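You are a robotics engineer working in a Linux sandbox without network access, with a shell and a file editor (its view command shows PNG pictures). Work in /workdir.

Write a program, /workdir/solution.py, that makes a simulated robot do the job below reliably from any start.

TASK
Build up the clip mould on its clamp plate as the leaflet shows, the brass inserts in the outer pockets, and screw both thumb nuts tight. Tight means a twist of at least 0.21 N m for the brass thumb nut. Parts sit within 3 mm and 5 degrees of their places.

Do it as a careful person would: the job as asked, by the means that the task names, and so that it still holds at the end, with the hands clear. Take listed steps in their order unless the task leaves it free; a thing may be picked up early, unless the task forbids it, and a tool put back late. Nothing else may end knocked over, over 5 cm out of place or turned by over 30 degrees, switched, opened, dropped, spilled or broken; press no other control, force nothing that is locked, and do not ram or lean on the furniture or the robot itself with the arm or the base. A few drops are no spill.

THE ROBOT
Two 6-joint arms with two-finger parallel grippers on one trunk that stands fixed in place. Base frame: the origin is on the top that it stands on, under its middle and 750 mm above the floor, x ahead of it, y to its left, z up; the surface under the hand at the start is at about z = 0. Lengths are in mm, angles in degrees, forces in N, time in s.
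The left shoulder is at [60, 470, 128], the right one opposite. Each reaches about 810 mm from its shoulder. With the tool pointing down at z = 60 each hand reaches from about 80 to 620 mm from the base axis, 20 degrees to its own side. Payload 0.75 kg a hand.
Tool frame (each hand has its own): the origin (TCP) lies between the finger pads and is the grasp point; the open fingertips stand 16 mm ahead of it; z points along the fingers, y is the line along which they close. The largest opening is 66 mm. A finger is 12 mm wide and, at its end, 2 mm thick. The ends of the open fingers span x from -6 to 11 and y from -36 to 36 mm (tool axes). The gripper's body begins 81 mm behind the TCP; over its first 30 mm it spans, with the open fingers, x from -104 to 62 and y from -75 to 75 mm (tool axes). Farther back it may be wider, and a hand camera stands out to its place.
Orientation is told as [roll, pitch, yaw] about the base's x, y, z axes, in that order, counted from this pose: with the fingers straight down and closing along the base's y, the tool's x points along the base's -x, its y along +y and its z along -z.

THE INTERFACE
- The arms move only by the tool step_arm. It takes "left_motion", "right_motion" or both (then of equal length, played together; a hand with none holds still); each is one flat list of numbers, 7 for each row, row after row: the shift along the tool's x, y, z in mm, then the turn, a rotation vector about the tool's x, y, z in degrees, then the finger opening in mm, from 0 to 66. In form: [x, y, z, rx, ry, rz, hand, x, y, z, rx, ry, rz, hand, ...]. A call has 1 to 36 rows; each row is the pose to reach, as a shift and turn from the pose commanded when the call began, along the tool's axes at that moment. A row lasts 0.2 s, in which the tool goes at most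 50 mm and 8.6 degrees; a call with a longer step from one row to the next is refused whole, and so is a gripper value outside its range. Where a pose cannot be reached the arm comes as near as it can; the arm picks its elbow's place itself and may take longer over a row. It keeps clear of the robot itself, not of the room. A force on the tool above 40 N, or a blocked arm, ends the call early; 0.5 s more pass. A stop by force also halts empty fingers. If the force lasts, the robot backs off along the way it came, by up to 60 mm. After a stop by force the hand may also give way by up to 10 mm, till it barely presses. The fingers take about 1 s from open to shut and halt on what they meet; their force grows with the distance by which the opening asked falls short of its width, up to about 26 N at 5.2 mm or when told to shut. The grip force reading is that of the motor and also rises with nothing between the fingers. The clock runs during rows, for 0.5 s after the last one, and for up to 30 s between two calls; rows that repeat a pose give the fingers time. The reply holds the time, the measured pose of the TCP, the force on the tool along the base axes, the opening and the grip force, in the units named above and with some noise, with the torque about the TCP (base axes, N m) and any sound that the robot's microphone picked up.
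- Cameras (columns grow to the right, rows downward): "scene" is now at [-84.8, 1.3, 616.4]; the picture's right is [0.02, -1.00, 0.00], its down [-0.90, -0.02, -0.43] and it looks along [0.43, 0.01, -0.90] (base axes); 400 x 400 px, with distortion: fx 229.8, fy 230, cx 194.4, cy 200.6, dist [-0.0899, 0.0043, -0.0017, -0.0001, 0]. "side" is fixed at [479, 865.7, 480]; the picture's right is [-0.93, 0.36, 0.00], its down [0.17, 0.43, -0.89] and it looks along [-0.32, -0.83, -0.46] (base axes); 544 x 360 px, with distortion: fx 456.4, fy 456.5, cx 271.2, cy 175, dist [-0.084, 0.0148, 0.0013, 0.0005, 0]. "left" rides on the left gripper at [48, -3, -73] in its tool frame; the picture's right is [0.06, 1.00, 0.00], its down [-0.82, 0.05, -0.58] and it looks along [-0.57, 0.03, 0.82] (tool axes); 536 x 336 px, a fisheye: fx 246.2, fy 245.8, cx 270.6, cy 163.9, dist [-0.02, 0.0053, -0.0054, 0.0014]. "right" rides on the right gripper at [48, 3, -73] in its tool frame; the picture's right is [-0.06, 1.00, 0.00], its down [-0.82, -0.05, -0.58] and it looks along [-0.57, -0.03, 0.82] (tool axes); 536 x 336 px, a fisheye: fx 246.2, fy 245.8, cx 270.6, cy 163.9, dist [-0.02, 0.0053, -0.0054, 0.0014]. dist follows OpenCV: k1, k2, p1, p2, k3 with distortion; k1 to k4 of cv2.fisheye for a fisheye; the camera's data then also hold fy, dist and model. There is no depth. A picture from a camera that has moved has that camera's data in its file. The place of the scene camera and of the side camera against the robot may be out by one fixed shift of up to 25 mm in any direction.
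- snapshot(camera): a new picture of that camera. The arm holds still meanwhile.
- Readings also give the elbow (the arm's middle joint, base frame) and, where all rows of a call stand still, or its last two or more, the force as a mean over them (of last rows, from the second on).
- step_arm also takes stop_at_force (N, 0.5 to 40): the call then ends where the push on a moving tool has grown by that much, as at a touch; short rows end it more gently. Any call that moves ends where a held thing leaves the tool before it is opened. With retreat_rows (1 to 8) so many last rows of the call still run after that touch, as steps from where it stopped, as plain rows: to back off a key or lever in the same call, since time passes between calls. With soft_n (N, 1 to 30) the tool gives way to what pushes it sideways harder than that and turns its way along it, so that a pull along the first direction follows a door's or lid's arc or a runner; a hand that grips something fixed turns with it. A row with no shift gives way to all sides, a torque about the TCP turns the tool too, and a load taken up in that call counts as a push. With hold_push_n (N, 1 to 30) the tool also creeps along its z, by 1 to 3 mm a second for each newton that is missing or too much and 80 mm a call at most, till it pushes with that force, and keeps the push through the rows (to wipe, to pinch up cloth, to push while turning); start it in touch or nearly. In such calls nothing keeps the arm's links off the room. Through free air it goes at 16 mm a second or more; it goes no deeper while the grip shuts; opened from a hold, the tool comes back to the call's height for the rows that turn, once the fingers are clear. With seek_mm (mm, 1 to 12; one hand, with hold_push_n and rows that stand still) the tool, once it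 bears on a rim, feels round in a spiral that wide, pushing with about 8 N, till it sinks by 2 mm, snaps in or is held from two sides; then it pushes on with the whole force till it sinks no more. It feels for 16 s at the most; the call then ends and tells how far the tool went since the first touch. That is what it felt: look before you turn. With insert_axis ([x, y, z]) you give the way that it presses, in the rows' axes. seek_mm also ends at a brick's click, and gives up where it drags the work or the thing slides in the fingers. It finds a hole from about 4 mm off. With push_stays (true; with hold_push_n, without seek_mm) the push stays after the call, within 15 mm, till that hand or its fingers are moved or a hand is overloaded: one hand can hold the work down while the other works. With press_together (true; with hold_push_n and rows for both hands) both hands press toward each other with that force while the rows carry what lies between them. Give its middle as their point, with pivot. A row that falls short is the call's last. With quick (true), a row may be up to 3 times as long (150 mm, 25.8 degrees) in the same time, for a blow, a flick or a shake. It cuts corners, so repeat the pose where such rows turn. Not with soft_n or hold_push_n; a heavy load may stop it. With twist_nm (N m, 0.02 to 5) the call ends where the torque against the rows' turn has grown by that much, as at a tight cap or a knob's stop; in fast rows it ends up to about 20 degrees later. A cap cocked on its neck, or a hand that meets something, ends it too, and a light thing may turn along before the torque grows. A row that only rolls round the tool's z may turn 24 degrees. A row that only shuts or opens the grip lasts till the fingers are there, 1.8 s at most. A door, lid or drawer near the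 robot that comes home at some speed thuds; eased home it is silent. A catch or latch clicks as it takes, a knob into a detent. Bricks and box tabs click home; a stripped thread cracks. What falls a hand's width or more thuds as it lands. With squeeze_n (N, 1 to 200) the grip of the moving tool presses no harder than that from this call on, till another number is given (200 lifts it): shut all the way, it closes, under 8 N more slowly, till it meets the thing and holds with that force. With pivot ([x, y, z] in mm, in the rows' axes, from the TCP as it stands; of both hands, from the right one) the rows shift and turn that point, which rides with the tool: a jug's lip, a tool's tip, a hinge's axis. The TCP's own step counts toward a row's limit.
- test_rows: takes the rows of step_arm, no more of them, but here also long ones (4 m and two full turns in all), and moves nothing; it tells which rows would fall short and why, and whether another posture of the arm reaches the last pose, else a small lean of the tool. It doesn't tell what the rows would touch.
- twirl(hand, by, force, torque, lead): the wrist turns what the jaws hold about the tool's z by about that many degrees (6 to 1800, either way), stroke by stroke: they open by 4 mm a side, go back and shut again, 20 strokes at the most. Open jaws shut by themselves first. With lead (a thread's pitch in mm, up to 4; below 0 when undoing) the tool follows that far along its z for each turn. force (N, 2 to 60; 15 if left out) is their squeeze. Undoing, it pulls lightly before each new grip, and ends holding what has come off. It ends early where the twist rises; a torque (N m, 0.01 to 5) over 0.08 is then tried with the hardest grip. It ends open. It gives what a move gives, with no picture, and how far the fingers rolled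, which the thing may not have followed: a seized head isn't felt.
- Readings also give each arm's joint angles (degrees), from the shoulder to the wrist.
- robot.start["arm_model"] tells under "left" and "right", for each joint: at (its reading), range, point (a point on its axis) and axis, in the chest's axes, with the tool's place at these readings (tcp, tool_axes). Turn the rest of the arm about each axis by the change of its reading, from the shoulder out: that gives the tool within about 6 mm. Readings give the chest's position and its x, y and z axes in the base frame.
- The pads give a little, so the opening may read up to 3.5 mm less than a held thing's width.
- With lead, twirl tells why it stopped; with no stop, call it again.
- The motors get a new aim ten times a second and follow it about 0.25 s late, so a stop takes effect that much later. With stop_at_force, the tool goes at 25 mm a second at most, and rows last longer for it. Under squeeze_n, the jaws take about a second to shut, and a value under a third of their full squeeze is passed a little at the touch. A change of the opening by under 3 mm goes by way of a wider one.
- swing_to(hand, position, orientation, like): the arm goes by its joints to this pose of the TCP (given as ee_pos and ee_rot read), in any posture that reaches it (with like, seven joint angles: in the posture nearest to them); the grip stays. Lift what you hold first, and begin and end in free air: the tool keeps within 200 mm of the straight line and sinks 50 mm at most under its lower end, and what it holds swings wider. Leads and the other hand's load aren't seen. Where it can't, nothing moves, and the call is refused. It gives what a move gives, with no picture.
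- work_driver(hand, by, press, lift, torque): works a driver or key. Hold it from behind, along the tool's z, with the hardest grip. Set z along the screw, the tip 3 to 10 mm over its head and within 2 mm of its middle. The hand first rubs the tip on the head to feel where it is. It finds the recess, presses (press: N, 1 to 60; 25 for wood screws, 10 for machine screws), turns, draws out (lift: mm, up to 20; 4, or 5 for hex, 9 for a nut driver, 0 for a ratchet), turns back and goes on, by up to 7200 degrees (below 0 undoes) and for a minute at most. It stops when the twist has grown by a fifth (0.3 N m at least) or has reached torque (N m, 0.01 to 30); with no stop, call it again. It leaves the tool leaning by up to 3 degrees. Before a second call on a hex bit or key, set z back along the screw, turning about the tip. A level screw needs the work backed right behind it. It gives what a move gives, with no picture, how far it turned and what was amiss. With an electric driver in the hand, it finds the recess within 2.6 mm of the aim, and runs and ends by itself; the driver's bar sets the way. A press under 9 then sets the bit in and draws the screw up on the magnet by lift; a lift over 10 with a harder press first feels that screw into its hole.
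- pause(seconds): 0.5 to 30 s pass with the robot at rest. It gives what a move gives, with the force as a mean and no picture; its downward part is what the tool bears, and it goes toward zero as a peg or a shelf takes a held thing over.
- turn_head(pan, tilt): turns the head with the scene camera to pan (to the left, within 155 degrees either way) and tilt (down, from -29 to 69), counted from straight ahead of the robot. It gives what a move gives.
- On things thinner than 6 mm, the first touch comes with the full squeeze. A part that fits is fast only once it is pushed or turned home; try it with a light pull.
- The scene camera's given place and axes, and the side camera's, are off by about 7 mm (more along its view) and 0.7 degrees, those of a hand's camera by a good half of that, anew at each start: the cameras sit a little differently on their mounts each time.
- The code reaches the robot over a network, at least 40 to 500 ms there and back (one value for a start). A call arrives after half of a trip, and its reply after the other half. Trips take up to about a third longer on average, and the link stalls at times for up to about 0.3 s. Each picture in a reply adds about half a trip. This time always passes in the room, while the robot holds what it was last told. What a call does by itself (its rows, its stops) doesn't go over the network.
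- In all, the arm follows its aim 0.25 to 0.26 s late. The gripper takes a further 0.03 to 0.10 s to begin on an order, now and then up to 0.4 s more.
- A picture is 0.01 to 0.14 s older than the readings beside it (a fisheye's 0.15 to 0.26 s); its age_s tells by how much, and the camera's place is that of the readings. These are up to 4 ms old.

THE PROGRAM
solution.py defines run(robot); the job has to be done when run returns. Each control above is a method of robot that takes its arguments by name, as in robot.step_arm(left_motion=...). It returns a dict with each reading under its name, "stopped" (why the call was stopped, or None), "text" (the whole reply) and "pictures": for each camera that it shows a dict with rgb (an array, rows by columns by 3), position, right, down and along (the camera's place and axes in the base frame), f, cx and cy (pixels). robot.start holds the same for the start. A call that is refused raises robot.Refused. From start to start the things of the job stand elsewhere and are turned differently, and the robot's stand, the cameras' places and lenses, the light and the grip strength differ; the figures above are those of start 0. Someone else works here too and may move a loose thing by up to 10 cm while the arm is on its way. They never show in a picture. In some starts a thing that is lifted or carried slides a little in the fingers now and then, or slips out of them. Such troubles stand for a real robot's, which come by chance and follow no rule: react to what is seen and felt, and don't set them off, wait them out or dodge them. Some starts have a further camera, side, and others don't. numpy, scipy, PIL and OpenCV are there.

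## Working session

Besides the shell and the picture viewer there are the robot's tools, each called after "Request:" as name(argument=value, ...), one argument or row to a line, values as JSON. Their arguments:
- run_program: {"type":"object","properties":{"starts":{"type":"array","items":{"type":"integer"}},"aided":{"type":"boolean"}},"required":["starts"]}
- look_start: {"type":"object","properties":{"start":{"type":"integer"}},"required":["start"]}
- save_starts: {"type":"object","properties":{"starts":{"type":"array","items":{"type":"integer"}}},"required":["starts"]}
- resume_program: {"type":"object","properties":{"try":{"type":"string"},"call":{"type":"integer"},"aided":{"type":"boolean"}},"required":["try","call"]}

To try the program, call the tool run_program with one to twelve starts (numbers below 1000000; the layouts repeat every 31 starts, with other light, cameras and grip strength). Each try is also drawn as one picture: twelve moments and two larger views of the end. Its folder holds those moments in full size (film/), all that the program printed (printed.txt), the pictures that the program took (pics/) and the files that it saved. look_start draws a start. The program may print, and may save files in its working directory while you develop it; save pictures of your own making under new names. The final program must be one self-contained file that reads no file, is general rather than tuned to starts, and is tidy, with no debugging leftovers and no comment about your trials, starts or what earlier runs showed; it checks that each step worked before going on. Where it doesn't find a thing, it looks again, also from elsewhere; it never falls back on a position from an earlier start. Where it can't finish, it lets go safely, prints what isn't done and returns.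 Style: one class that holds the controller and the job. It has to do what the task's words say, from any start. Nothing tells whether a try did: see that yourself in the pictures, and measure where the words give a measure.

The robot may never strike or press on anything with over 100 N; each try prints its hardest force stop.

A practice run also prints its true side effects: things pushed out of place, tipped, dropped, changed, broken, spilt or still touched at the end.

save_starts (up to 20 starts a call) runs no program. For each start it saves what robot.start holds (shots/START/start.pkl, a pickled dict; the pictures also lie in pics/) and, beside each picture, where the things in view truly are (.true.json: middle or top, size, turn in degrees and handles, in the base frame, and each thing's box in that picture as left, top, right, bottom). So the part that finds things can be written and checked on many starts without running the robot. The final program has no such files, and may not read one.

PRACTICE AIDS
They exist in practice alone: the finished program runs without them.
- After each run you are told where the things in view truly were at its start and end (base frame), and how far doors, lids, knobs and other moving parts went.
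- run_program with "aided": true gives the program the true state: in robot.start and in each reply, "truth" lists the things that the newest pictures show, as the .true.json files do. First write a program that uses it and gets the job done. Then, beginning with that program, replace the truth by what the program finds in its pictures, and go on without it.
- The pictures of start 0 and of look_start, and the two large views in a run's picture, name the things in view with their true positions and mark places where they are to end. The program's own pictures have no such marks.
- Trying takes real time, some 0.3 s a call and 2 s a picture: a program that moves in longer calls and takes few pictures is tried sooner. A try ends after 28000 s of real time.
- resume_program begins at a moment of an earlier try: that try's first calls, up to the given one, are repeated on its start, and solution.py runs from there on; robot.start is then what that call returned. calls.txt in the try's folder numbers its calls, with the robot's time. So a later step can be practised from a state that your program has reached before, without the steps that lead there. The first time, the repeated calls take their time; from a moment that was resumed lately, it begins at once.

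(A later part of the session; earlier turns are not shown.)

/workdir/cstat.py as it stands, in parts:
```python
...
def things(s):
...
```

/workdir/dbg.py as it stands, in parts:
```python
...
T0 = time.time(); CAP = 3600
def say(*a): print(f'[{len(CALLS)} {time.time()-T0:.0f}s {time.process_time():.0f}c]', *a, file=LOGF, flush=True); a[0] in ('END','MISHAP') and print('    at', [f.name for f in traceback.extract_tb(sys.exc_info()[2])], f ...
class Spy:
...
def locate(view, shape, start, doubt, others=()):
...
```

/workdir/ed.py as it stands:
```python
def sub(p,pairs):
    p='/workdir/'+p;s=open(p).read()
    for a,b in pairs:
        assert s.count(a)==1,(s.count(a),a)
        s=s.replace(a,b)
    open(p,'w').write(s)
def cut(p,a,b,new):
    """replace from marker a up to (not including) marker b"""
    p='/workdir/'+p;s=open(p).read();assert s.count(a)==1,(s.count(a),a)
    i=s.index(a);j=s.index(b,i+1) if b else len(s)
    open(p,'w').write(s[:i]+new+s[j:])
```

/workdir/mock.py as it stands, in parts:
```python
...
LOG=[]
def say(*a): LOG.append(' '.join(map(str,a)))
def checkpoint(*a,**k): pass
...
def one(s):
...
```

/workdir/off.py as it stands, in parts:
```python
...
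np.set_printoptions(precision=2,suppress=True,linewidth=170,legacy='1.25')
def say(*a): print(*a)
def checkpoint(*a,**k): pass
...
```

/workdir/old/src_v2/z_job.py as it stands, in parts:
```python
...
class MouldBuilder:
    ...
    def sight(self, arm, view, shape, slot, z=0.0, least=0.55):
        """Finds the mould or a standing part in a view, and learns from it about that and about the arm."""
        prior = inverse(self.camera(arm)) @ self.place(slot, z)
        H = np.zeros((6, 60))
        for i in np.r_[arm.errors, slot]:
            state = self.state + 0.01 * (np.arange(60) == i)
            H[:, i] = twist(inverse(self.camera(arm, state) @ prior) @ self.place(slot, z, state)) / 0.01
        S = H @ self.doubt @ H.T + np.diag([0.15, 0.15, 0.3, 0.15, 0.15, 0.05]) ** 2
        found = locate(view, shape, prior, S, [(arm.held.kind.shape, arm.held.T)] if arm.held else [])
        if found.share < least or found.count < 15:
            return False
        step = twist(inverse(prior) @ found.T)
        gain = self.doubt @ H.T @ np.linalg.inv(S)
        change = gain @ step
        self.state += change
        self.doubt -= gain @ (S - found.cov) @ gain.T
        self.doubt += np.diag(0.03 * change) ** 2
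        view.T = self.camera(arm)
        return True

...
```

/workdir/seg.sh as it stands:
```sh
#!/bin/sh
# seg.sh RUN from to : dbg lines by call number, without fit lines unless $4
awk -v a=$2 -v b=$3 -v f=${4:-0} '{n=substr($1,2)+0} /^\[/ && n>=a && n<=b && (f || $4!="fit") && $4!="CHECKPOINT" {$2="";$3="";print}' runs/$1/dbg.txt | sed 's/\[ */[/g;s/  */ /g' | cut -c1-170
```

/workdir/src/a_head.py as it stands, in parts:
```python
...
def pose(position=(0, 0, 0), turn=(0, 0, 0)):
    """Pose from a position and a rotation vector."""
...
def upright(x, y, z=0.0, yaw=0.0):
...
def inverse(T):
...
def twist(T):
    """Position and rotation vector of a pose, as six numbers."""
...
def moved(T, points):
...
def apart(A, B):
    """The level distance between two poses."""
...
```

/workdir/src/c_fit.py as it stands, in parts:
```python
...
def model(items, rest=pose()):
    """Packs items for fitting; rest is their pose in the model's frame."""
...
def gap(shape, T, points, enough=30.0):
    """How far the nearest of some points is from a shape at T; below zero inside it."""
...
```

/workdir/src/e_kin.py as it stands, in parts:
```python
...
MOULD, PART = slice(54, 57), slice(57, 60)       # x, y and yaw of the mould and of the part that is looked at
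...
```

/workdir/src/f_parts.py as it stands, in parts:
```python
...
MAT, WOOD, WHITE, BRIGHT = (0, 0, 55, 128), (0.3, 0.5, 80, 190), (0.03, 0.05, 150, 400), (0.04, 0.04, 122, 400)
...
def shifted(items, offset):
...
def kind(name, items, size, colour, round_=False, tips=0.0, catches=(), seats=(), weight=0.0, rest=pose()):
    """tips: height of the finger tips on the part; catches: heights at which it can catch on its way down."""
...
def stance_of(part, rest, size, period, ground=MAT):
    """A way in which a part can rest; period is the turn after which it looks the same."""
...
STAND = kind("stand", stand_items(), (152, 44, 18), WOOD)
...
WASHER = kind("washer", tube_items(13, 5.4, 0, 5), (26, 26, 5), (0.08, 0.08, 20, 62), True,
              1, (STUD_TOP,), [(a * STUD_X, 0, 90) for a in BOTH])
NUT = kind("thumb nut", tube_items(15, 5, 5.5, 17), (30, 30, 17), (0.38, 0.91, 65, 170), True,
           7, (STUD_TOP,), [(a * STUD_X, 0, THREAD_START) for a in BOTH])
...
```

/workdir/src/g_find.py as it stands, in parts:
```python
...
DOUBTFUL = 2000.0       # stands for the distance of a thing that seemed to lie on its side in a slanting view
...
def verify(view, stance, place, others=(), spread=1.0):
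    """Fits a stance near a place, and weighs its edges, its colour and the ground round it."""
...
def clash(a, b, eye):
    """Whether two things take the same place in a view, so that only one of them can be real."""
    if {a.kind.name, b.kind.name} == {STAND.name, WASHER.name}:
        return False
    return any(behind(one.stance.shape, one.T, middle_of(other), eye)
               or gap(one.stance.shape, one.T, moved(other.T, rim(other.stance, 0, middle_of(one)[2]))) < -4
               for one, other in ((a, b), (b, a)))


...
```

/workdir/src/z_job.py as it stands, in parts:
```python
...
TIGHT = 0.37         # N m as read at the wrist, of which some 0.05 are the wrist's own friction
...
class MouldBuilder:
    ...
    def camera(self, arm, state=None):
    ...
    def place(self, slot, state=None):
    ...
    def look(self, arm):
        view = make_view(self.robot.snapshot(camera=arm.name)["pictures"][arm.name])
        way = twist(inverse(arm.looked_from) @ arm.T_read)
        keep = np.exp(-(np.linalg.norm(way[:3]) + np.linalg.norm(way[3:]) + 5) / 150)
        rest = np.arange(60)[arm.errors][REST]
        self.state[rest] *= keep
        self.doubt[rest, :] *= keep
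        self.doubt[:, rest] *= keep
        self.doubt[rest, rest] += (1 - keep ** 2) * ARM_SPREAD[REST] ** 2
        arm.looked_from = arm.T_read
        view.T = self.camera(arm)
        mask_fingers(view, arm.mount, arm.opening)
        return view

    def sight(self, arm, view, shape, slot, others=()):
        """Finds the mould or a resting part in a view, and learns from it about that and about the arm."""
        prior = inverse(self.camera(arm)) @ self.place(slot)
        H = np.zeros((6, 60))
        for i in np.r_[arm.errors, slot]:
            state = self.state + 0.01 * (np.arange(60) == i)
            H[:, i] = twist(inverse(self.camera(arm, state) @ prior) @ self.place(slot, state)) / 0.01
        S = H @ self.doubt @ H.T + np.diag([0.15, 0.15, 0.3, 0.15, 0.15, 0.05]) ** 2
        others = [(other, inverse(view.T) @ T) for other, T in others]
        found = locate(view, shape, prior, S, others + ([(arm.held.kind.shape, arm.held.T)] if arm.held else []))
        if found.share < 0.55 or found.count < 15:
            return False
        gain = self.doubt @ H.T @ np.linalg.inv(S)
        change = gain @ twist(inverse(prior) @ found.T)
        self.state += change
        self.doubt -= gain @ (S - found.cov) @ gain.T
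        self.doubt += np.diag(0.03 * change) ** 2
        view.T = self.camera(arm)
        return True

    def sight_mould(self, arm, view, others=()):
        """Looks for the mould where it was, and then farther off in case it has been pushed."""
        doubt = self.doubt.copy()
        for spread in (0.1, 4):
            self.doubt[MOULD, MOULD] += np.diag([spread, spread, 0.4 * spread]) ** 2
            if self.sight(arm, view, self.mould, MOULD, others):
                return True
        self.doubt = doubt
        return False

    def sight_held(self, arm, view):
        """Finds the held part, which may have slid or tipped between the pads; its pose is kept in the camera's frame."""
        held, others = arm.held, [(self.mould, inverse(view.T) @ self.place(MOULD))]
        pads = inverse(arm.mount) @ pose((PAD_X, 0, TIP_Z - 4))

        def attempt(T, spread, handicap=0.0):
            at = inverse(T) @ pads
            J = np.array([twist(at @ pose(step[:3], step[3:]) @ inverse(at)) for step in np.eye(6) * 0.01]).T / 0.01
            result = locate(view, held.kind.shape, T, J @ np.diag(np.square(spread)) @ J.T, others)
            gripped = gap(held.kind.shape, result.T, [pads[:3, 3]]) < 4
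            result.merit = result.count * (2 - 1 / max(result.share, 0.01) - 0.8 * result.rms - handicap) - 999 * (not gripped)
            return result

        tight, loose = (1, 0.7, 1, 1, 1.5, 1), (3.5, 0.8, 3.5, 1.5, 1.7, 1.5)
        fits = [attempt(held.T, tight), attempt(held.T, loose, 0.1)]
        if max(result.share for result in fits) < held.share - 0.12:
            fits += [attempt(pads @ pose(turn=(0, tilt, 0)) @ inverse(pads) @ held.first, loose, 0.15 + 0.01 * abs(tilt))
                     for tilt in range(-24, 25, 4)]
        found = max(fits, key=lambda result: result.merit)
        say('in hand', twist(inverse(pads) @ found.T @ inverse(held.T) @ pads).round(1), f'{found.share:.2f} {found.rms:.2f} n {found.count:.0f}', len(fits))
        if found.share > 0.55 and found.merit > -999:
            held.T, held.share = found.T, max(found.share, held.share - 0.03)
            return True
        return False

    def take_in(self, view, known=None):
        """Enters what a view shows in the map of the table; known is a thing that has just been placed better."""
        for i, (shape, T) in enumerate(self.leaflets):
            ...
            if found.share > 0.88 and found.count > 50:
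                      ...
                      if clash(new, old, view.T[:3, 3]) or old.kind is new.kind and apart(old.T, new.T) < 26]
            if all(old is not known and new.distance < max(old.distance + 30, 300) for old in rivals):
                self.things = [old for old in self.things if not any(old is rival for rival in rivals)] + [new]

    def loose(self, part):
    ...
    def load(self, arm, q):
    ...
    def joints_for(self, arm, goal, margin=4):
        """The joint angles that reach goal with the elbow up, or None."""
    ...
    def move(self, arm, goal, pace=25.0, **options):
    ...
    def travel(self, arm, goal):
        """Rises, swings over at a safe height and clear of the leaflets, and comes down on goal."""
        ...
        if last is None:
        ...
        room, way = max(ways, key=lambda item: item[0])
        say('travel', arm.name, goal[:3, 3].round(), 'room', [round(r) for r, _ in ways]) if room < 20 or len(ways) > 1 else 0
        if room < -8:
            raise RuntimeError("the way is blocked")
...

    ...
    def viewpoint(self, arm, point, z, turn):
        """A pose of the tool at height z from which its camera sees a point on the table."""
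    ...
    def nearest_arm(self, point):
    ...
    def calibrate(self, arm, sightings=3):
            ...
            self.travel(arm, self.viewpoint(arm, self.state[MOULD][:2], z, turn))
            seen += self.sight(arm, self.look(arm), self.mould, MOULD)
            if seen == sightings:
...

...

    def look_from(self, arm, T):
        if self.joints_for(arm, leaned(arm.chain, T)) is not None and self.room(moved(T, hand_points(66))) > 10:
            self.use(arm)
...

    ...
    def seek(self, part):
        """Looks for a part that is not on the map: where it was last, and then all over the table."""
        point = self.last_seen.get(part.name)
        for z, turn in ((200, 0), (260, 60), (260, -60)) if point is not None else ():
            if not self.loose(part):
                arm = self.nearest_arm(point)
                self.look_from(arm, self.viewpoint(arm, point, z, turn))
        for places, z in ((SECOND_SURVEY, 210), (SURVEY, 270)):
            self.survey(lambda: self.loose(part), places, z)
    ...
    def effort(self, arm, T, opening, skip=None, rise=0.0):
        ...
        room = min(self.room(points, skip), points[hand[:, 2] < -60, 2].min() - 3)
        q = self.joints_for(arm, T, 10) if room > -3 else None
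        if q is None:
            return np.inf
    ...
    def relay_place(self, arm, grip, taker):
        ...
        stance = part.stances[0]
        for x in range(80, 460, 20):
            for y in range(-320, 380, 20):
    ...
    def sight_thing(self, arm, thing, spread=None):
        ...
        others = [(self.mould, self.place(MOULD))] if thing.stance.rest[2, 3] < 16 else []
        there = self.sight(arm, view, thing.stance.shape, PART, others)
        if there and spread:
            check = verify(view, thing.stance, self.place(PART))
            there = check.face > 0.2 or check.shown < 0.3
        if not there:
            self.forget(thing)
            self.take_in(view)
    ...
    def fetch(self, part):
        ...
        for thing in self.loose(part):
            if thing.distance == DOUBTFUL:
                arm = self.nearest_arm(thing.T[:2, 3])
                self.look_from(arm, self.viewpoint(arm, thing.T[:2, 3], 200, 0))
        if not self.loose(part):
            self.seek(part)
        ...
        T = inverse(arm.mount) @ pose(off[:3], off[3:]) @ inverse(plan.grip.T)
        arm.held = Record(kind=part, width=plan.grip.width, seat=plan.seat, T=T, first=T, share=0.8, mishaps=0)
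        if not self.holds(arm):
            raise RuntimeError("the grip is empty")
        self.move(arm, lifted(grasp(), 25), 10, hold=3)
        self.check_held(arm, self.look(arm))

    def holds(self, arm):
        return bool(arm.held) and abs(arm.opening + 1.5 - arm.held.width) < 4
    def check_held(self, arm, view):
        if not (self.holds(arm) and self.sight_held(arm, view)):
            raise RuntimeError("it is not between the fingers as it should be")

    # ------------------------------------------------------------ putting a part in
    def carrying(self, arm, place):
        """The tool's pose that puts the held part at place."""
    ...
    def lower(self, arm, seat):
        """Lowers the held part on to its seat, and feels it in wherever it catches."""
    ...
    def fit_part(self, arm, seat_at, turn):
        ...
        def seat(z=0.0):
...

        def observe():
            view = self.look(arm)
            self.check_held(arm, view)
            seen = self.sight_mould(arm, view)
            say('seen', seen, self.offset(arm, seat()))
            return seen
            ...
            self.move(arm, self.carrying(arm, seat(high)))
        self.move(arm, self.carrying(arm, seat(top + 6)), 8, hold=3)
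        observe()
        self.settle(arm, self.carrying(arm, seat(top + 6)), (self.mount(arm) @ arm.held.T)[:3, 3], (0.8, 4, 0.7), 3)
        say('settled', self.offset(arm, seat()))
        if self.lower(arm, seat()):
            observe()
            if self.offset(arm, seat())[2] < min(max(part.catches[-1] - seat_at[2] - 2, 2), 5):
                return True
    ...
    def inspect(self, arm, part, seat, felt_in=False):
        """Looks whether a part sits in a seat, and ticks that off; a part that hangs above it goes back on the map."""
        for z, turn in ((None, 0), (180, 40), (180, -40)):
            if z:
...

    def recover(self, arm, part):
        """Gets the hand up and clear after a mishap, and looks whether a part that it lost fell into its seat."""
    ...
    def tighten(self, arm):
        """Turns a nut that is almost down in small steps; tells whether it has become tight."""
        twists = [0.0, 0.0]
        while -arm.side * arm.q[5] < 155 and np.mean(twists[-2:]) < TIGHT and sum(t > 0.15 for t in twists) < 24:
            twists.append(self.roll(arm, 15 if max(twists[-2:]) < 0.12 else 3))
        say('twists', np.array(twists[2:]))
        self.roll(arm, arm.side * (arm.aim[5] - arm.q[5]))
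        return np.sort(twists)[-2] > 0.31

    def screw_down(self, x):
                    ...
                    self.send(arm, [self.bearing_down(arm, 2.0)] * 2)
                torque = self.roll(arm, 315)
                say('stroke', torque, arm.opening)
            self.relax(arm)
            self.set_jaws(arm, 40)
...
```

```bash
cd /workdir && cat > /tmp/e1.py <<'E'
from ed import *
sub('src/z_job.py',[
('''    def sight(self, arm, view, shape, slot, others=()):''','''    def sight(self, arm, view, shape, slot, others=(), least=0.55):'''),
('''        if found.share < 0.55 or found.count < 15:
            return False
''','''        if found.share < least or found.count < 15:
            return 0.0
'''),
('''        view.T = self.camera(arm)
        return True

    def sight_mould''','''        view.T = self.camera(arm)
        return found.share

    def sight_mould'''),
('''        """Finds the mould or a resting part in a view, and learns from it about that and about the arm."""''',
 '''        """Finds the mould or a resting part in a view, and learns from it about that and about the arm.

        Gives the share of its outline that was found, or 0 where that is too little to go by.
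        """'''),
('''        """Looks for the mould where it was, and then farther off in case it has been pushed."""
        doubt = self.doubt.copy()
        for spread in (0.1, 4):
            self.doubt[MOULD, MOULD] += np.diag([spread, spread, 0.4 * spread]) ** 2
            if self.sight(arm, view, self.mould, MOULD, others):
                return True
        self.doubt = doubt
        return False
''','''        self.doubt[MOULD, MOULD] += np.diag([0.1, 0.1, 0.04]) ** 2
        return self.sight(arm, view, self.mould, MOULD, others, 0.63)
'''),
('tight, loose = (1, 0.7, 1, 1, 1.5, 1), (3.5, 0.8, 3.5, 1.5, 1.7, 1.5)','tight, loose = (1, 0.7, 1, 0.5, 0.6, 0.6), (3.5, 0.8, 3.5, 1, 1.7, 1)'),
('''        if found.share > 0.55 and found.merit > -999:
            held.T, held.share = found.T, max(found.share, held.share - 0.03)
            return True
        return False
''','''        if found.share > 0.5 and found.merit > -999:
            held.T, held.share, held.seen = found.T, max(found.share, held.share - 0.03), True
'''),
('share=0.8, mishaps=0)','share=0.8, seen=False, mishaps=0)'),
('''        if not (self.holds(arm) and self.sight_held(arm, view)):
            raise RuntimeError("it is not between the fingers as it should be")
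''','''        if not self.holds(arm):
            raise RuntimeError("it has slipped out")
        self.sight_held(arm, view)
        if not arm.held.seen:
            raise RuntimeError("it is not between the fingers as it should be")
'''),
('''            if all(old is not known and new.distance < max(old.distance + 30, 300) for old in rivals):''',
 '''            if all(old is not known and new.distance < max(old.distance + 30, 300)
                   and (old.kind is not STAND or new.kind is STAND) for old in rivals):'''),
('''    def look_from(self, arm, T):
''','''    def look_at(self, point, enough):
        """Looks at a place on the table from several sides, and with either hand, until enough has been found."""
        for arm in sorted(self.arms, key=lambda arm: arm is not self.nearest_arm(point)):
            for z, turn in ((200, 0), (250, 60), (250, -60)):
                if not enough() and np.linalg.norm(point - arm.chain.points[0, :2]) < 680:
                    self.look_from(arm, self.viewpoint(arm, point, z, turn))

    def look_from(self, arm, T):
'''),
('''        point = self.last_seen.get(part.name)
        for z, turn in ((200, 0), (260, 60), (260, -60)) if point is not None else ():
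            if not self.loose(part):
                arm = self.nearest_arm(point)
                self.look_from(arm, self.viewpoint(arm, point, z, turn))
''','''        if part.name in self.last_seen:
            self.look_at(self.last_seen[part.name], lambda: self.loose(part))
'''),
('''            if thing.distance == DOUBTFUL:
                arm = self.nearest_arm(thing.T[:2, 3])
                self.look_from(arm, self.viewpoint(arm, thing.T[:2, 3], 200, 0))
''','''            self.look_at(thing.T[:2, 3], lambda: all(other.distance < DOUBTFUL or apart(other.T, thing.T) > 26
                                                     for other in self.loose(part)))
'''),
('''        q = self.joints_for(arm, T, 10) if room > -3 else None
''','''        snags = gap(self.mould, self.place(MOULD), points[hand[:, 2] < 5]) < 2.5
        q = self.joints_for(arm, T, 10) if room > -3 and not snags else None
'''),
('for x in range(80, 460, 20):','for x in range(120, 460, 20):'),
('''        there = self.sight(arm, view, thing.stance.shape, PART, others)
        if there and spread:
            check = verify(view, thing.stance, self.place(PART))
            there = check.face > 0.2 or check.shown < 0.3
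        if not there:
''','''        share = self.sight(arm, view, thing.stance.shape, PART, others)
        check = verify(view, thing.stance, self.place(PART))
        if not share or spread and share < 0.85 and check.face < 0.2 and check.shown > 0.3:
'''),
('''        if not self.holds(arm):
            raise RuntimeError("it has slipped out")
        self.sight_held(arm, self.look(arm))
''','''        arm.held.seen = True
        self.check_held(arm, self.look(arm))
'''),
('''        def observe():
            view = self.look(arm)
            self.check_held(arm, view)
            seen = self.sight_mould(arm, view)
''','''        def observe(mould_shows=True):
            view = self.look(arm)
            self.check_held(arm, view)
            seen = mould_shows and self.sight_mould(arm, view)
'''),
('''        self.move(arm, self.carrying(arm, seat(top + 6)), 8, hold=3)
        observe()
''','''        self.move(arm, self.carrying(arm, seat(top + 6)), 8, hold=3)
        observe()
'''),
('''        if self.lower(arm, seat()):
            observe()
''','''        if self.lower(arm, seat()):
            observe(not hides_mould)
'''),
('''        twists = [0.0, 0.0]
        while -arm.side * arm.q[5] < 155 and np.mean(twists[-2:]) < TIGHT and sum(t > 0.15 for t in twists) < 24:
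            twists.append(self.roll(arm, 15 if max(twists[-2:]) < 0.12 else 3))
''','''        twists = [0.0, 0.0]
        while (-arm.side * arm.q[5] < 155 and np.mean(twists[-2:]) < TIGHT and twists[-1] < TIGHT + 0.08
               and sum(t > 0.15 for t in twists) < 24):
            twists.append(self.roll(arm, 9 if len(twists) > 4 and max(twists[-2:]) < 0.12 else 3))
'''),
('''        return np.sort(twists)[-2] > 0.31
''','''        return np.sort(twists)[-2:].mean() > TIGHT - 0.05 or max(twists) > TIGHT + 0.08
'''),
('''                torque = self.roll(arm, 315)
                say('stroke', torque, arm.opening)
''','''                self.roll(arm, 315)
                say('stroke', self.reply[arm.name + "_ft_torque"][2], arm.opening)
'''),
('''        say('travel', arm.name, goal[:3, 3].round(), 'room', [round(r) for r, _ in ways]) if room < 20 or len(ways) > 1 else 0
''','''        say('travel', arm.name, goal[:3, 3].round(), 'room', [round(r) for r, _ in ways], only=room < 20 or len(ways) > 1)
'''),
])
cut('src/z_job.py','''        for z, turn in ((None, 0), (180, 40), (180, -40)):''','''    def recover(''','''        hanging = []
        for z, turn in ((None, 0), (180, 40), (180, -40)):
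            if z:
                self.travel(arm, self.viewpoint(arm, moved(self.place(MOULD), seat)[:2], z, turn))
            view = self.look(arm)
            self.sight_mould(arm, view, [(part.shape, self.place(MOULD) @ pose(seat))])
            mould = inverse(view.T) @ self.place(MOULD)
            fits = [locate(view, part.shape, mould @ pose((*seat[:2], level)), (1, 1, 1.5, 1.5, 1.5, 0.01 if part.round else 2),
                           [(self.mould, mould)]) for level in (seat[2], *part.catches)]
            found = max(fits, key=lambda result: result.share - 0.3 * result.rms + 0.05 * (result is fits[0]))
            off = twist(inverse(mould @ pose(seat)) @ found.T)
            say('inspect', part.name, f'{found.share:.2f} {found.count:.0f}', off)
            if found.share > 0.6 and found.count > 12:
                if np.linalg.norm(off[:3]) < 3 and np.linalg.norm(off[3:]) < 4.5:
                    return self.tick_off(part, seat)
                hanging.append((found.share, *off))
        if len(hanging) > felt_in and max(hanging)[0] > 0.6 + 0.15 * felt_in:
            _, x, y, z, roll, pitch, yaw = max(hanging)
            stance = stance_of(part, pose((0, 0, seat[2] + z), (roll, pitch, 0)), part.size + (0, 0, seat[2] + z), 360)
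            T = self.place(MOULD) @ upright(seat[0] + x, seat[1] + y, 0, yaw)
            self.things.append(Record(kind=part, stance=stance, T=T, distance=0, misses=[]))
        elif felt_in:
            self.tick_off(part, seat)

    def tick_off(self, part, seat):
        self.open_seats[part.name].remove(seat)
        if part is not NUT:
            self.built = self.built + shifted(part.items, seat)
            self.mould = model(self.built)

''')
sub('src/z_job.py',[('''            seen += self.sight(arm, self.look(arm), self.mould, MOULD)''','''            seen += self.sight(arm, self.look(arm), self.mould, MOULD) > 0''')])
sub('src/g_find.py',[('''    if {a.kind.name, b.kind.name} == {STAND.name, WASHER.name}:
        return False
''','''    if any(one.kind is STAND and other.stance.ground is WOOD for one, other in ((a, b), (b, a))):
        return False
''')])
sub('dbg.py',[("def say(*a): print(","def say(*a, only=True): only and print(")])
sub('off.py',[("def say(*a): print(*a)","def say(*a,**k): print(*a)")])
sub('mock.py',[("def say(*a): LOG.append(","def say(*a,only=True): only and LOG.append(")])
E
python /tmp/e1.py 2>&1 || PYTHONPATH=. python /tmp/e1.py
```

```text
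(no output)
```

```bash
cd /workdir && ./seg.sh 022_start7 209 216 1 | head; ./seg.sh 022_start6 344 352 1 | head -12; ./seg.sh 022_start6 40 48 1 | head -12; tail -5 runs/022_start11/calls.txt; ls runs/022_start7/film
```

```text
[209 fit 1752 moved [0.1 0. 0.2 0.1 -0. -0.1] share 0.87 n 146 rms 0.34 stray 0.7
[209 inspect core plate 0.99 251 [-0.17 -0.19 0.33 -0.35 0.25 -0.01]
[209 ===== brass insert
[209 plan brass insert right [194. -259.] cost 0.1 w 34.0 lean 0 turn 0 (-41, 0, 60) up True
[212 fit 192 moved [0.9 0.3 0.7 -0. -0.1 0.2] share 0.95 n 82 rms 0.35 stray 0.5
[212 plan brass insert right [193. -258.] cost 0.1 w 34.0 lean 0 turn 0 (-41, 0, 60) up True
[214 fit 192 moved [0.2 0.1 0.1 -0. -0.2 -0.1] share 0.98 n 96 rms 0.40 stray 0.6
[215 gripping at [-0.23 0.1 -0.61 -0.05 0.06 -0.04]
[216 opening 33.6 34.0
[344 fit 2504 moved [0.1 0.2 0.1 -0.2 0. -0. ] share 0.92 n 487 rms 0.35 stray 1.0
[344 inspect brass insert 0.99 70 [-0.38 0.16 0.48 -0.11 -0.12 0.07]
[344 ===== black insert
[344 plan black insert right [192. -310.] cost 0.1 w 34.0 lean 0 turn 0 (-17, 0, 60) up True
[347 fit 192 moved [0.4 -1.3 0. -0. -0. -0.6] share 0.89 n 77 rms 0.22 stray 0.3
[347 plan black insert right [193. -310.] cost 0.1 w 34.0 lean 0 turn 0 (-17, 0, 60) up True
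[349 fit 192 moved [0.4 -0.4 0. 0. -0.1 -0.2] share 0.96 n 93 rms 0.28 stray 0.7
[351 gripping at [-0.37 -0.67 -0.21 -0.05 0.04 -0.05]
[352 opening 33.7 34.0
[40 things [('spring', 509.0, 150.0), ('ejector plate', 128.0, 297.0), ('spring', 77.0, -21.0), ('cover plate', 343.0, 26.0), ('spacer', 433.0, 6.0), ('core plate', 345.0
[40 ===== spacer
[40 plan spacer left [240. 146.] cost 0.0 w 56.0 lean 0 turn 180 (66.0, 0, 16) up True
[43 fit 231 moved [0.6 -0.3 -1.5 0. -0.1 -0.1] share 0.99 n 126 rms 0.32 stray 0.7
[43 plan spacer left [240. 146.] cost 0.0 w 56.0 lean 0 turn 180 (66.0, 0, 16) up True
[45 fit 231 moved [0.2 0.2 1.1 -0.1 0.2 0. ] share 0.98 n 136 rms 0.39 stray 1.1
[46 gripping at [0.45 -0.42 0.43 -0.01 0.12 0.15]
[47 opening 55.8 56.0
128 455.9 s snapshot
129 465.8 s step_arm
130 466.2 s snapshot
131 474.3 s step_arm
132 474.6 s snapshot
00_0s.png
01_57s.png
02_170s.png
03_280s.png
04_442s.png
05_686s.png
06_1054s.png
07_1303s.png
08_1616s.png
09_1993s.png
10_2720s.png
11_3157s.png
```

```bash
cd /workdir && python pk.py 022_start7 212,214 3 170,30,370,230 2 && cp v/a.png v/b.png && python pk.py 022_start6 45,349 3 170,30,370,230 2 && python -c "
import cv2,numpy as np
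a=cv2.imread('v/b.png');b=cv2.imread('v/a.png');cv2.imwrite('v/a.png',np.vstack([a,b]))"
```

```text
(no output)
```

View /workdir/v/a.png

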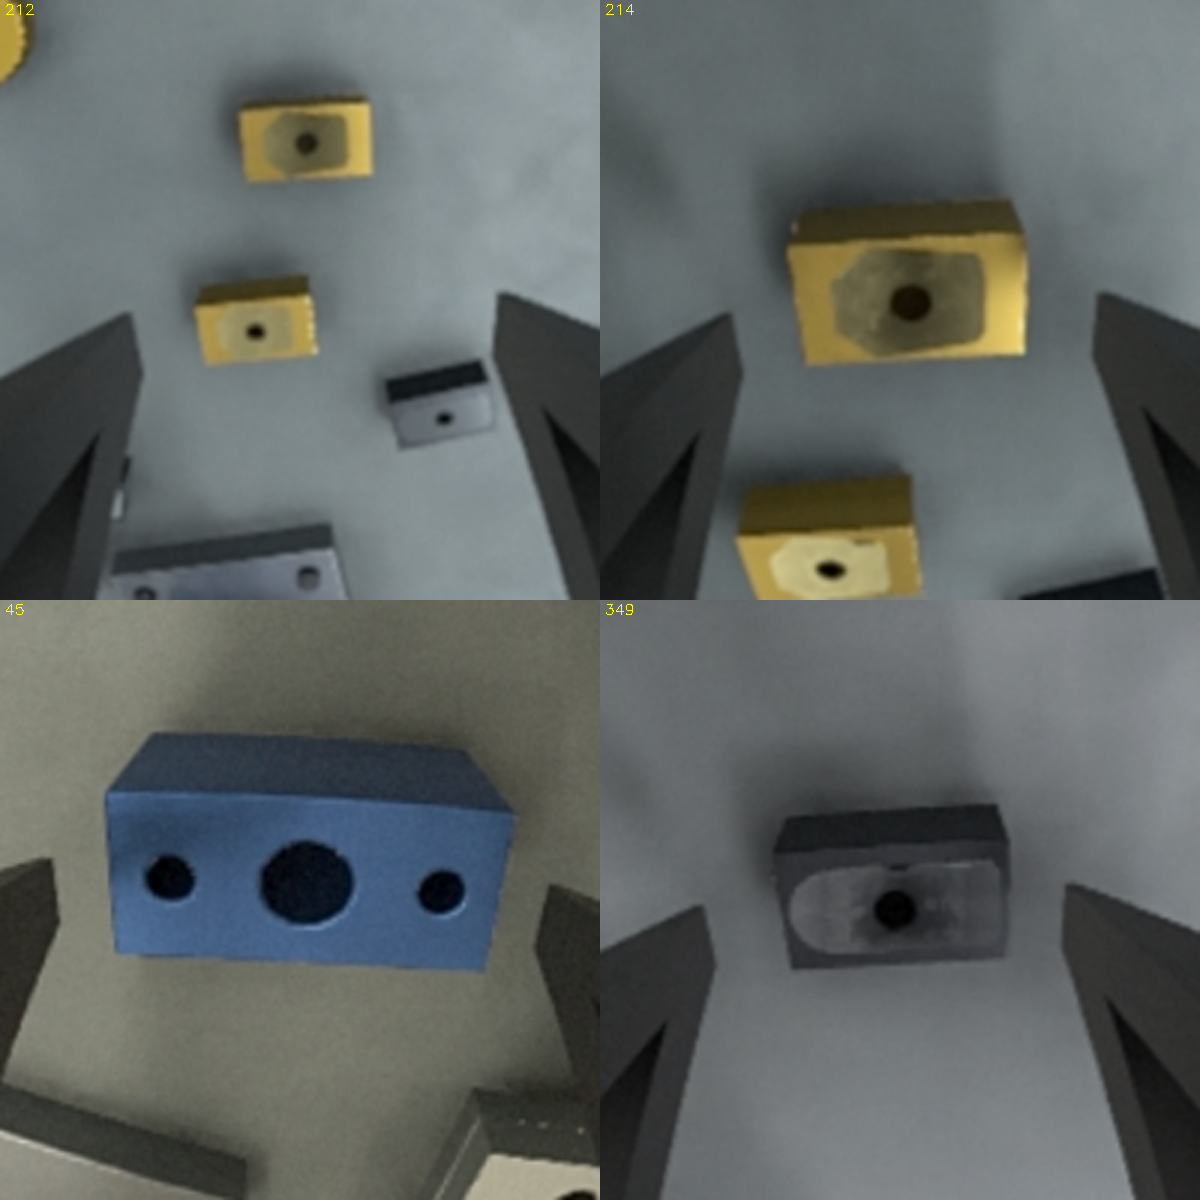

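```bash
cd /workdir && ls v | head -80; ls runs/003_start9 runs/003_start9/pics runs/004_start0/pics | head -80; python - <<'E'
import json,glob,collections,numpy as np
d=collections.defaultdict(dict)
for s in range(31):
  for f in glob.glob(f'shots/{s}/pics/*.true.json'):
    for t in json.load(open(f))['things']: d[t['name']][(s,tuple(t['centre']))]=t['yaw']
for k,v in d.items(): print(k,sorted(int(x) for x in v.values()))
print(json.load(open('shots/0/pics/000_scene.true.json')).keys())
E
```

```text
a.png
b.png
c.png
m0.png
m1.png
mock0.txt
mock1.txt
mock10.txt
mock11.txt
mock12.txt
mock13.txt
mock14.txt
mock15.txt
mock16.txt
mock17.txt
mock18.txt
mock19.txt
mock2.txt
mock20.txt
mock21.txt
mock22.txt
mock23.txt
mock24.txt
mock25.txt
mock26.txt
mock27.txt
mock28.txt
mock29.txt
mock3.txt
mock30.txt
mock4.txt
mock5.txt
mock6.txt
mock7.txt
mock8.txt
mock9.txt
runs/003_start9:
pics

runs/003_start9/pics:
000_left.json
000_left.png
000_right.json
000_right.png
000_scene.json
000_scene.png
000_side.json
000_side.png

runs/004_start0/pics:
000_left.json
000_left.png
000_right.json
000_right.png
000_scene.json
000_scene.png
000_side.json
000_side.png
004_right.json
004_right.png
006_right.json
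006_right.png
008_right.json
008_right.png
010_right.json
010_right.png
012_right.json
012_right.png
015_right.json
015_right.png
017_right.json
017_right.png
019_right.json
019_right.png
022_right.json
022_right.png
024_right.json
024_right.png
026_right.json
026_right.png
029_right.json
029_right.png
031_right.json
031_right.png
032_scene.json
032_scene.png
blue spacer block [-175, -163, -158, -154, -151, -150, -145, -139, -129, -124, -124, -119, -107, -107, -107, -104, -99, -85, -84, -82, -71, -71, -69, -55, -54, -54, -47, -37, -17, -16, -11, -10, -6, -1, 3, 12, 13, 16, 17, 21, 25, 26, 36, 51, 53, 56, 56, 65, 68, 73, 75, 82, 82, 83, 87, 96, 99, 128, 151, 154, 158, 173]
yellow return spring [-175, -174, -171, -154, -145, -140, -131, -123, -119, -111, -109, -108, -105, -103, -100, -98, -96, -86, -76, -73, -70, -66, -60, -58, -36, -27, -24, -21, -18, -18, -15, -15, -11, -9, -8, -6, 3, 5, 18, 23, 29, 36, 40, 43, 54, 64, 70, 75, 87, 89, 91, 92, 96, 114, 131, 134, 138, 150, 151, 163, 166, 180]
thick black washer [-119, -119, -108, -108, -104, -104, -103, -103, -103, -103, -101, -101, -101, -101, -98, -98, -97, -97, -94, -94, -93, -93, -93, -93, -91, -91, -91, -91, -91, -91, -91, -91, -90, -90, -89, -89, -89, -89, -88, -88, -88, -88, -86, -86, -84, -84, -83, -83, -83, -83, -82, -82, -80, -80, -79, -79, -71, -71, -67, -67, -61, -61]
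red ejector plate [-174, -167, -154, -152, -101, -100, -72, -62, -47, -40, -40, -22, -15, -11, 13, 16, 22, 23, 32, 54, 57, 58, 82, 91, 96, 103, 103, 106, 129, 129, 174]
pocketed core plate [-135, -132, -122, -120, -101, -100, -93, -92, -89, -87, -87, -87, -86, -80, -78, -72, -32, -7, 1, 10, 52, 55, 60, 68, 76, 81, 110, 112, 164, 167, 176]
brass core insert [-142, -140, -137, -120, -116, -115, -113, -113, -111, -105, -104, -102, -101, -98, -98, -97, -96, -96, -95, -94, -93, -91, -90, -89, -86, -86, -85, -84, -83, -82, -82, -77, -75, -73, -70, -69, -69, -66, -65, -59, -59, -59, -57, -56, -55, -50, -49, -42, -9, -9, 0, 48, 57, 62, 83, 83, 87, 90, 110, 124, 159, 161]
black core insert [-163, -139, -139, -131, -130, -125, -123, -122, -117, -117, -117, -116, -115, -111, -111, -107, -106, -106, -105, -103, -101, -100, -100, -99, -99, -98, -98, -98, -95, -91, -90, -90, -88, -88, -87, -86, -85, -83, -76, -74, -73, -73, -71, -69, -65, -63, -62, -58, -33, -12, 3, 14, 46, 62, 94, 121, 125, 142, 143, 146, 172, 178]
cavity cover plate [-166, -141, -130, -103, -102, -91, -81, -80, -79, -78, -72, -65, -64, -64, -61, -57, -56, -28, -5, -3, 1, 63, 67, 73, 88, 90, 91, 99, 99, 131, 147]
copper sprue bush [-171, -153, -153, -147, -134, -115, -106, -80, -74, -71, -68, -66, -41, -12, -5, 23, 24, 53, 55, 58, 60, 64, 83, 89, 99, 128, 130, 132, 147, 159, 173]
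steel locating ring [-179, -165, -164, -122, -118, -109, -102, -98, -91, -89, -79, -60, -40, -24, -24, -9, 7, 18, 20, 29, 34, 37, 46, 61, 79, 86, 96, 108, 113, 149, 173]
brass thumb nut [-178, -118, -83, -80, -75, -74, -73, -70, -67, -59, -51, -36, -36, -18, -17, -10, 12, 78, 84, 90, 99, 106, 107, 120, 126, 154, 160, 164, 167, 168, 172]
dict_keys(['time_s', 'things'])
```

```bash
cd /workdir && python - <<'E'
import cv2,glob,numpy as np
# find the hand picture with most white leaflet area
best=[]
for f in glob.glob('runs/00[4-9]*/pics/*_[lr]*.png')+glob.glob('runs/01[0-2]*/pics/*_[lr]*.png')+glob.glob('shots/*/pics/*_[lr]*.png'):
    im=cv2.imread(f,0);best.append(((im>200).mean(),f))
best.sort(reverse=True);print(best[:12])
E
ls runs/004_start0/pics | tail -30
```

```text
[(np.float64(0.42996512970859985), 'runs/004_start0/pics/006_right.png'), (np.float64(0.41919309701492535), 'runs/004_start0/pics/015_right.png'), (np.float64(0.38625510838663824), 'runs/004_start0/pics/010_right.png'), (np.float64(0.369175328713575), 'runs/004_start0/pics/004_right.png'), (np.float64(0.3679537579957356), 'runs/004_start0/pics/008_right.png'), (np.float64(0.3637837597725657), 'runs/004_start0/pics/012_right.png'), (np.float64(0.3274142679459844), 'runs/004_start0/pics/019_right.png'), (np.float64(0.2845537935323383), 'runs/004_start0/pics/017_right.png'), (np.float64(0.2728156094527363), 'runs/004_start0/pics/024_right.png'), (np.float64(0.26220460199004975), 'runs/004_start0/pics/022_right.png'), (np.float64(0.23481365493958778), 'runs/004_start0/pics/026_right.png'), (np.float64(0.23155428216062546), 'runs/005_start0/pics/072_left.png')]
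000_side.json
000_side.png
004_right.json
004_right.png
006_right.json
006_right.png
008_right.json
008_right.png
010_right.json
010_right.png
012_right.json
012_right.png
015_right.json
015_right.png
017_right.json
017_right.png
019_right.json
019_right.png
022_right.json
022_right.png
024_right.json
024_right.png
026_right.json
026_right.png
029_right.json
029_right.png
031_right.json
031_right.png
032_scene.json
032_scene.png
```

```bash
cd /workdir && python - <<'E'
import cv2,numpy as np
ims=[cv2.resize(cv2.imread(f'runs/004_start0/pics/{n:03d}_right.png')[:,60:480],None,fx=1.6,fy=1.6,interpolation=cv2.INTER_CUBIC) for n in (4,6,8,10,12,15)]
cv2.imwrite('v/a.png',np.vstack([np.hstack(ims[i:i+2]) for i in (0,2,4)]))
E
```

```text
(no output)
```

View /workdir/v/a.png

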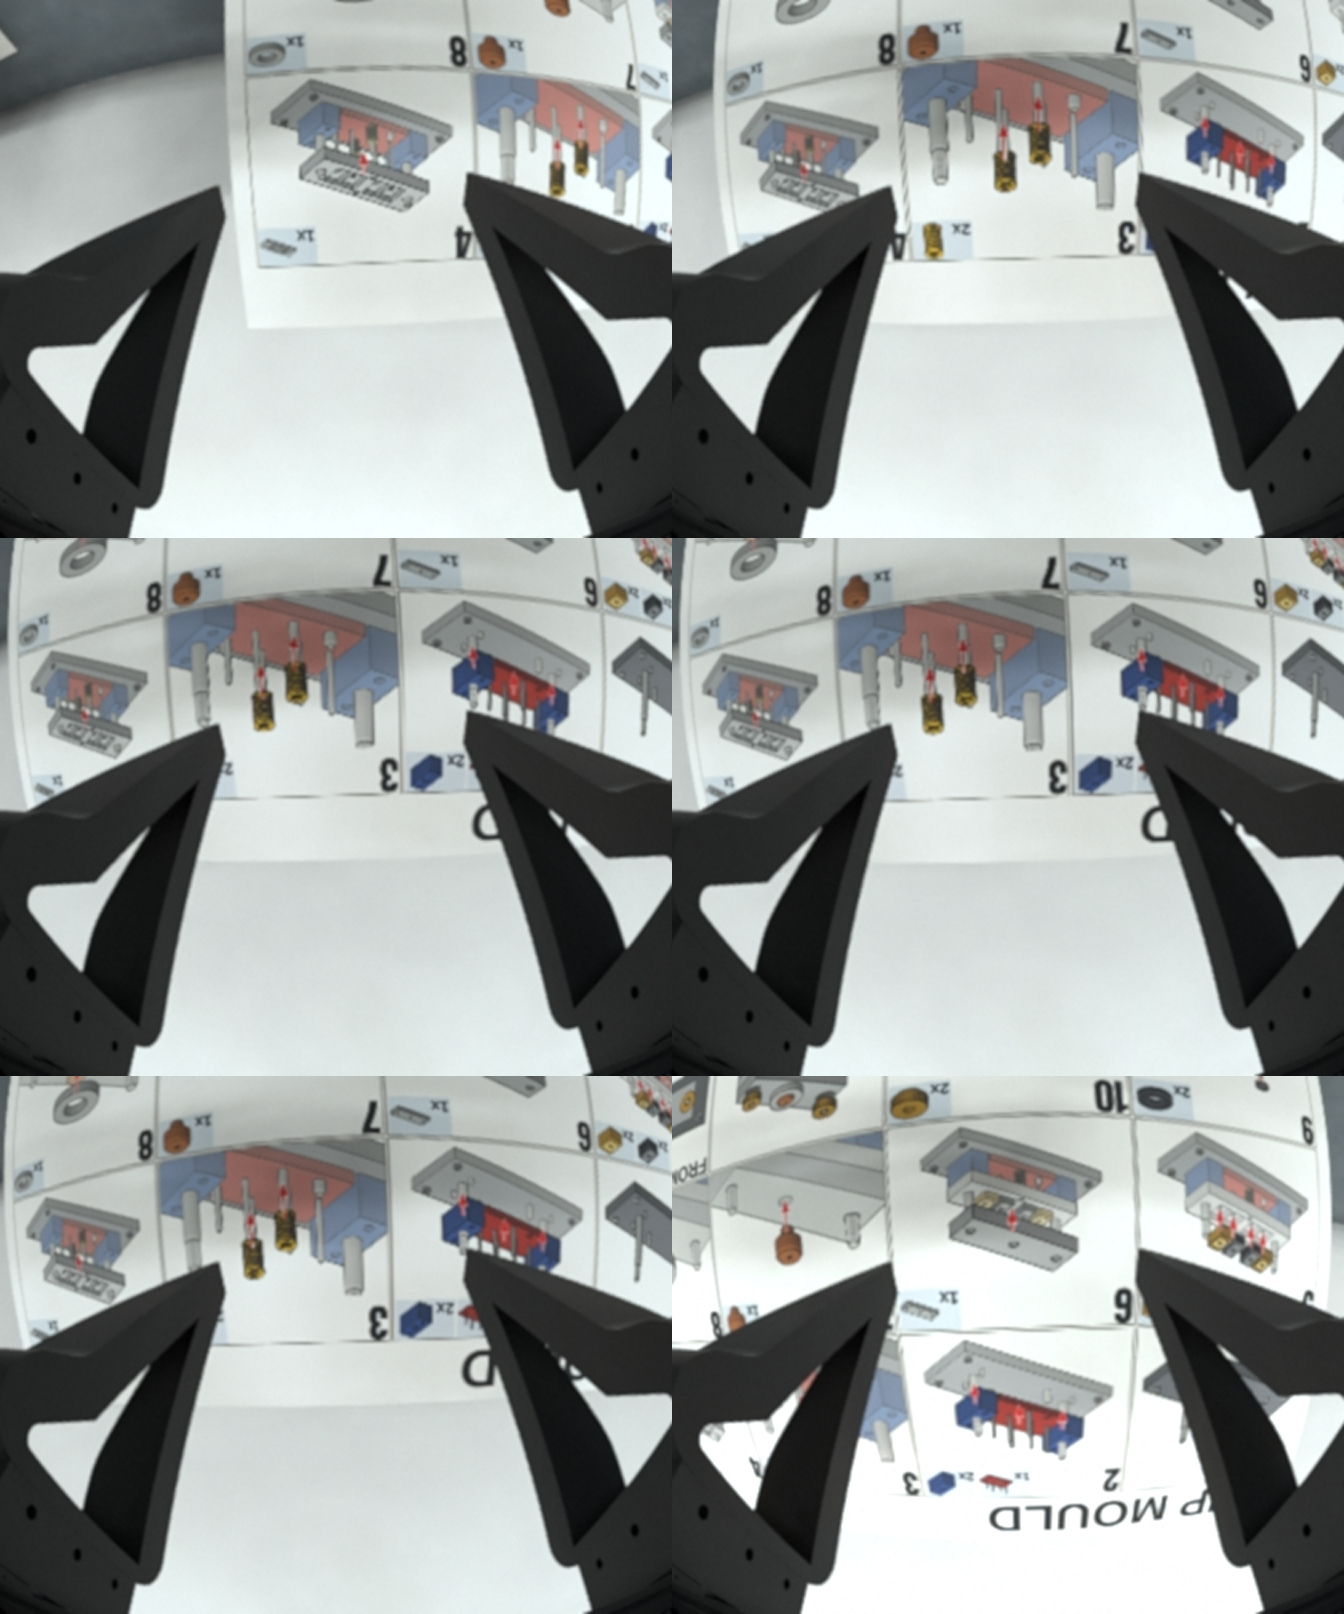

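```bash
cd /workdir && python - <<'E'
import cv2,numpy as np
ims=[cv2.resize(cv2.imread(f'runs/004_start0/pics/{n:03d}_right.png')[:260,80:460][::-1,::-1],None,fx=1.9,fy=1.9,interpolation=cv2.INTER_CUBIC) for n in (17,19,22,24,26,29)]
cv2.imwrite('v/a.png',np.vstack([np.hstack(ims[i:i+2]) for i in (0,2,4)]))
E
```

```text
(no output)
```

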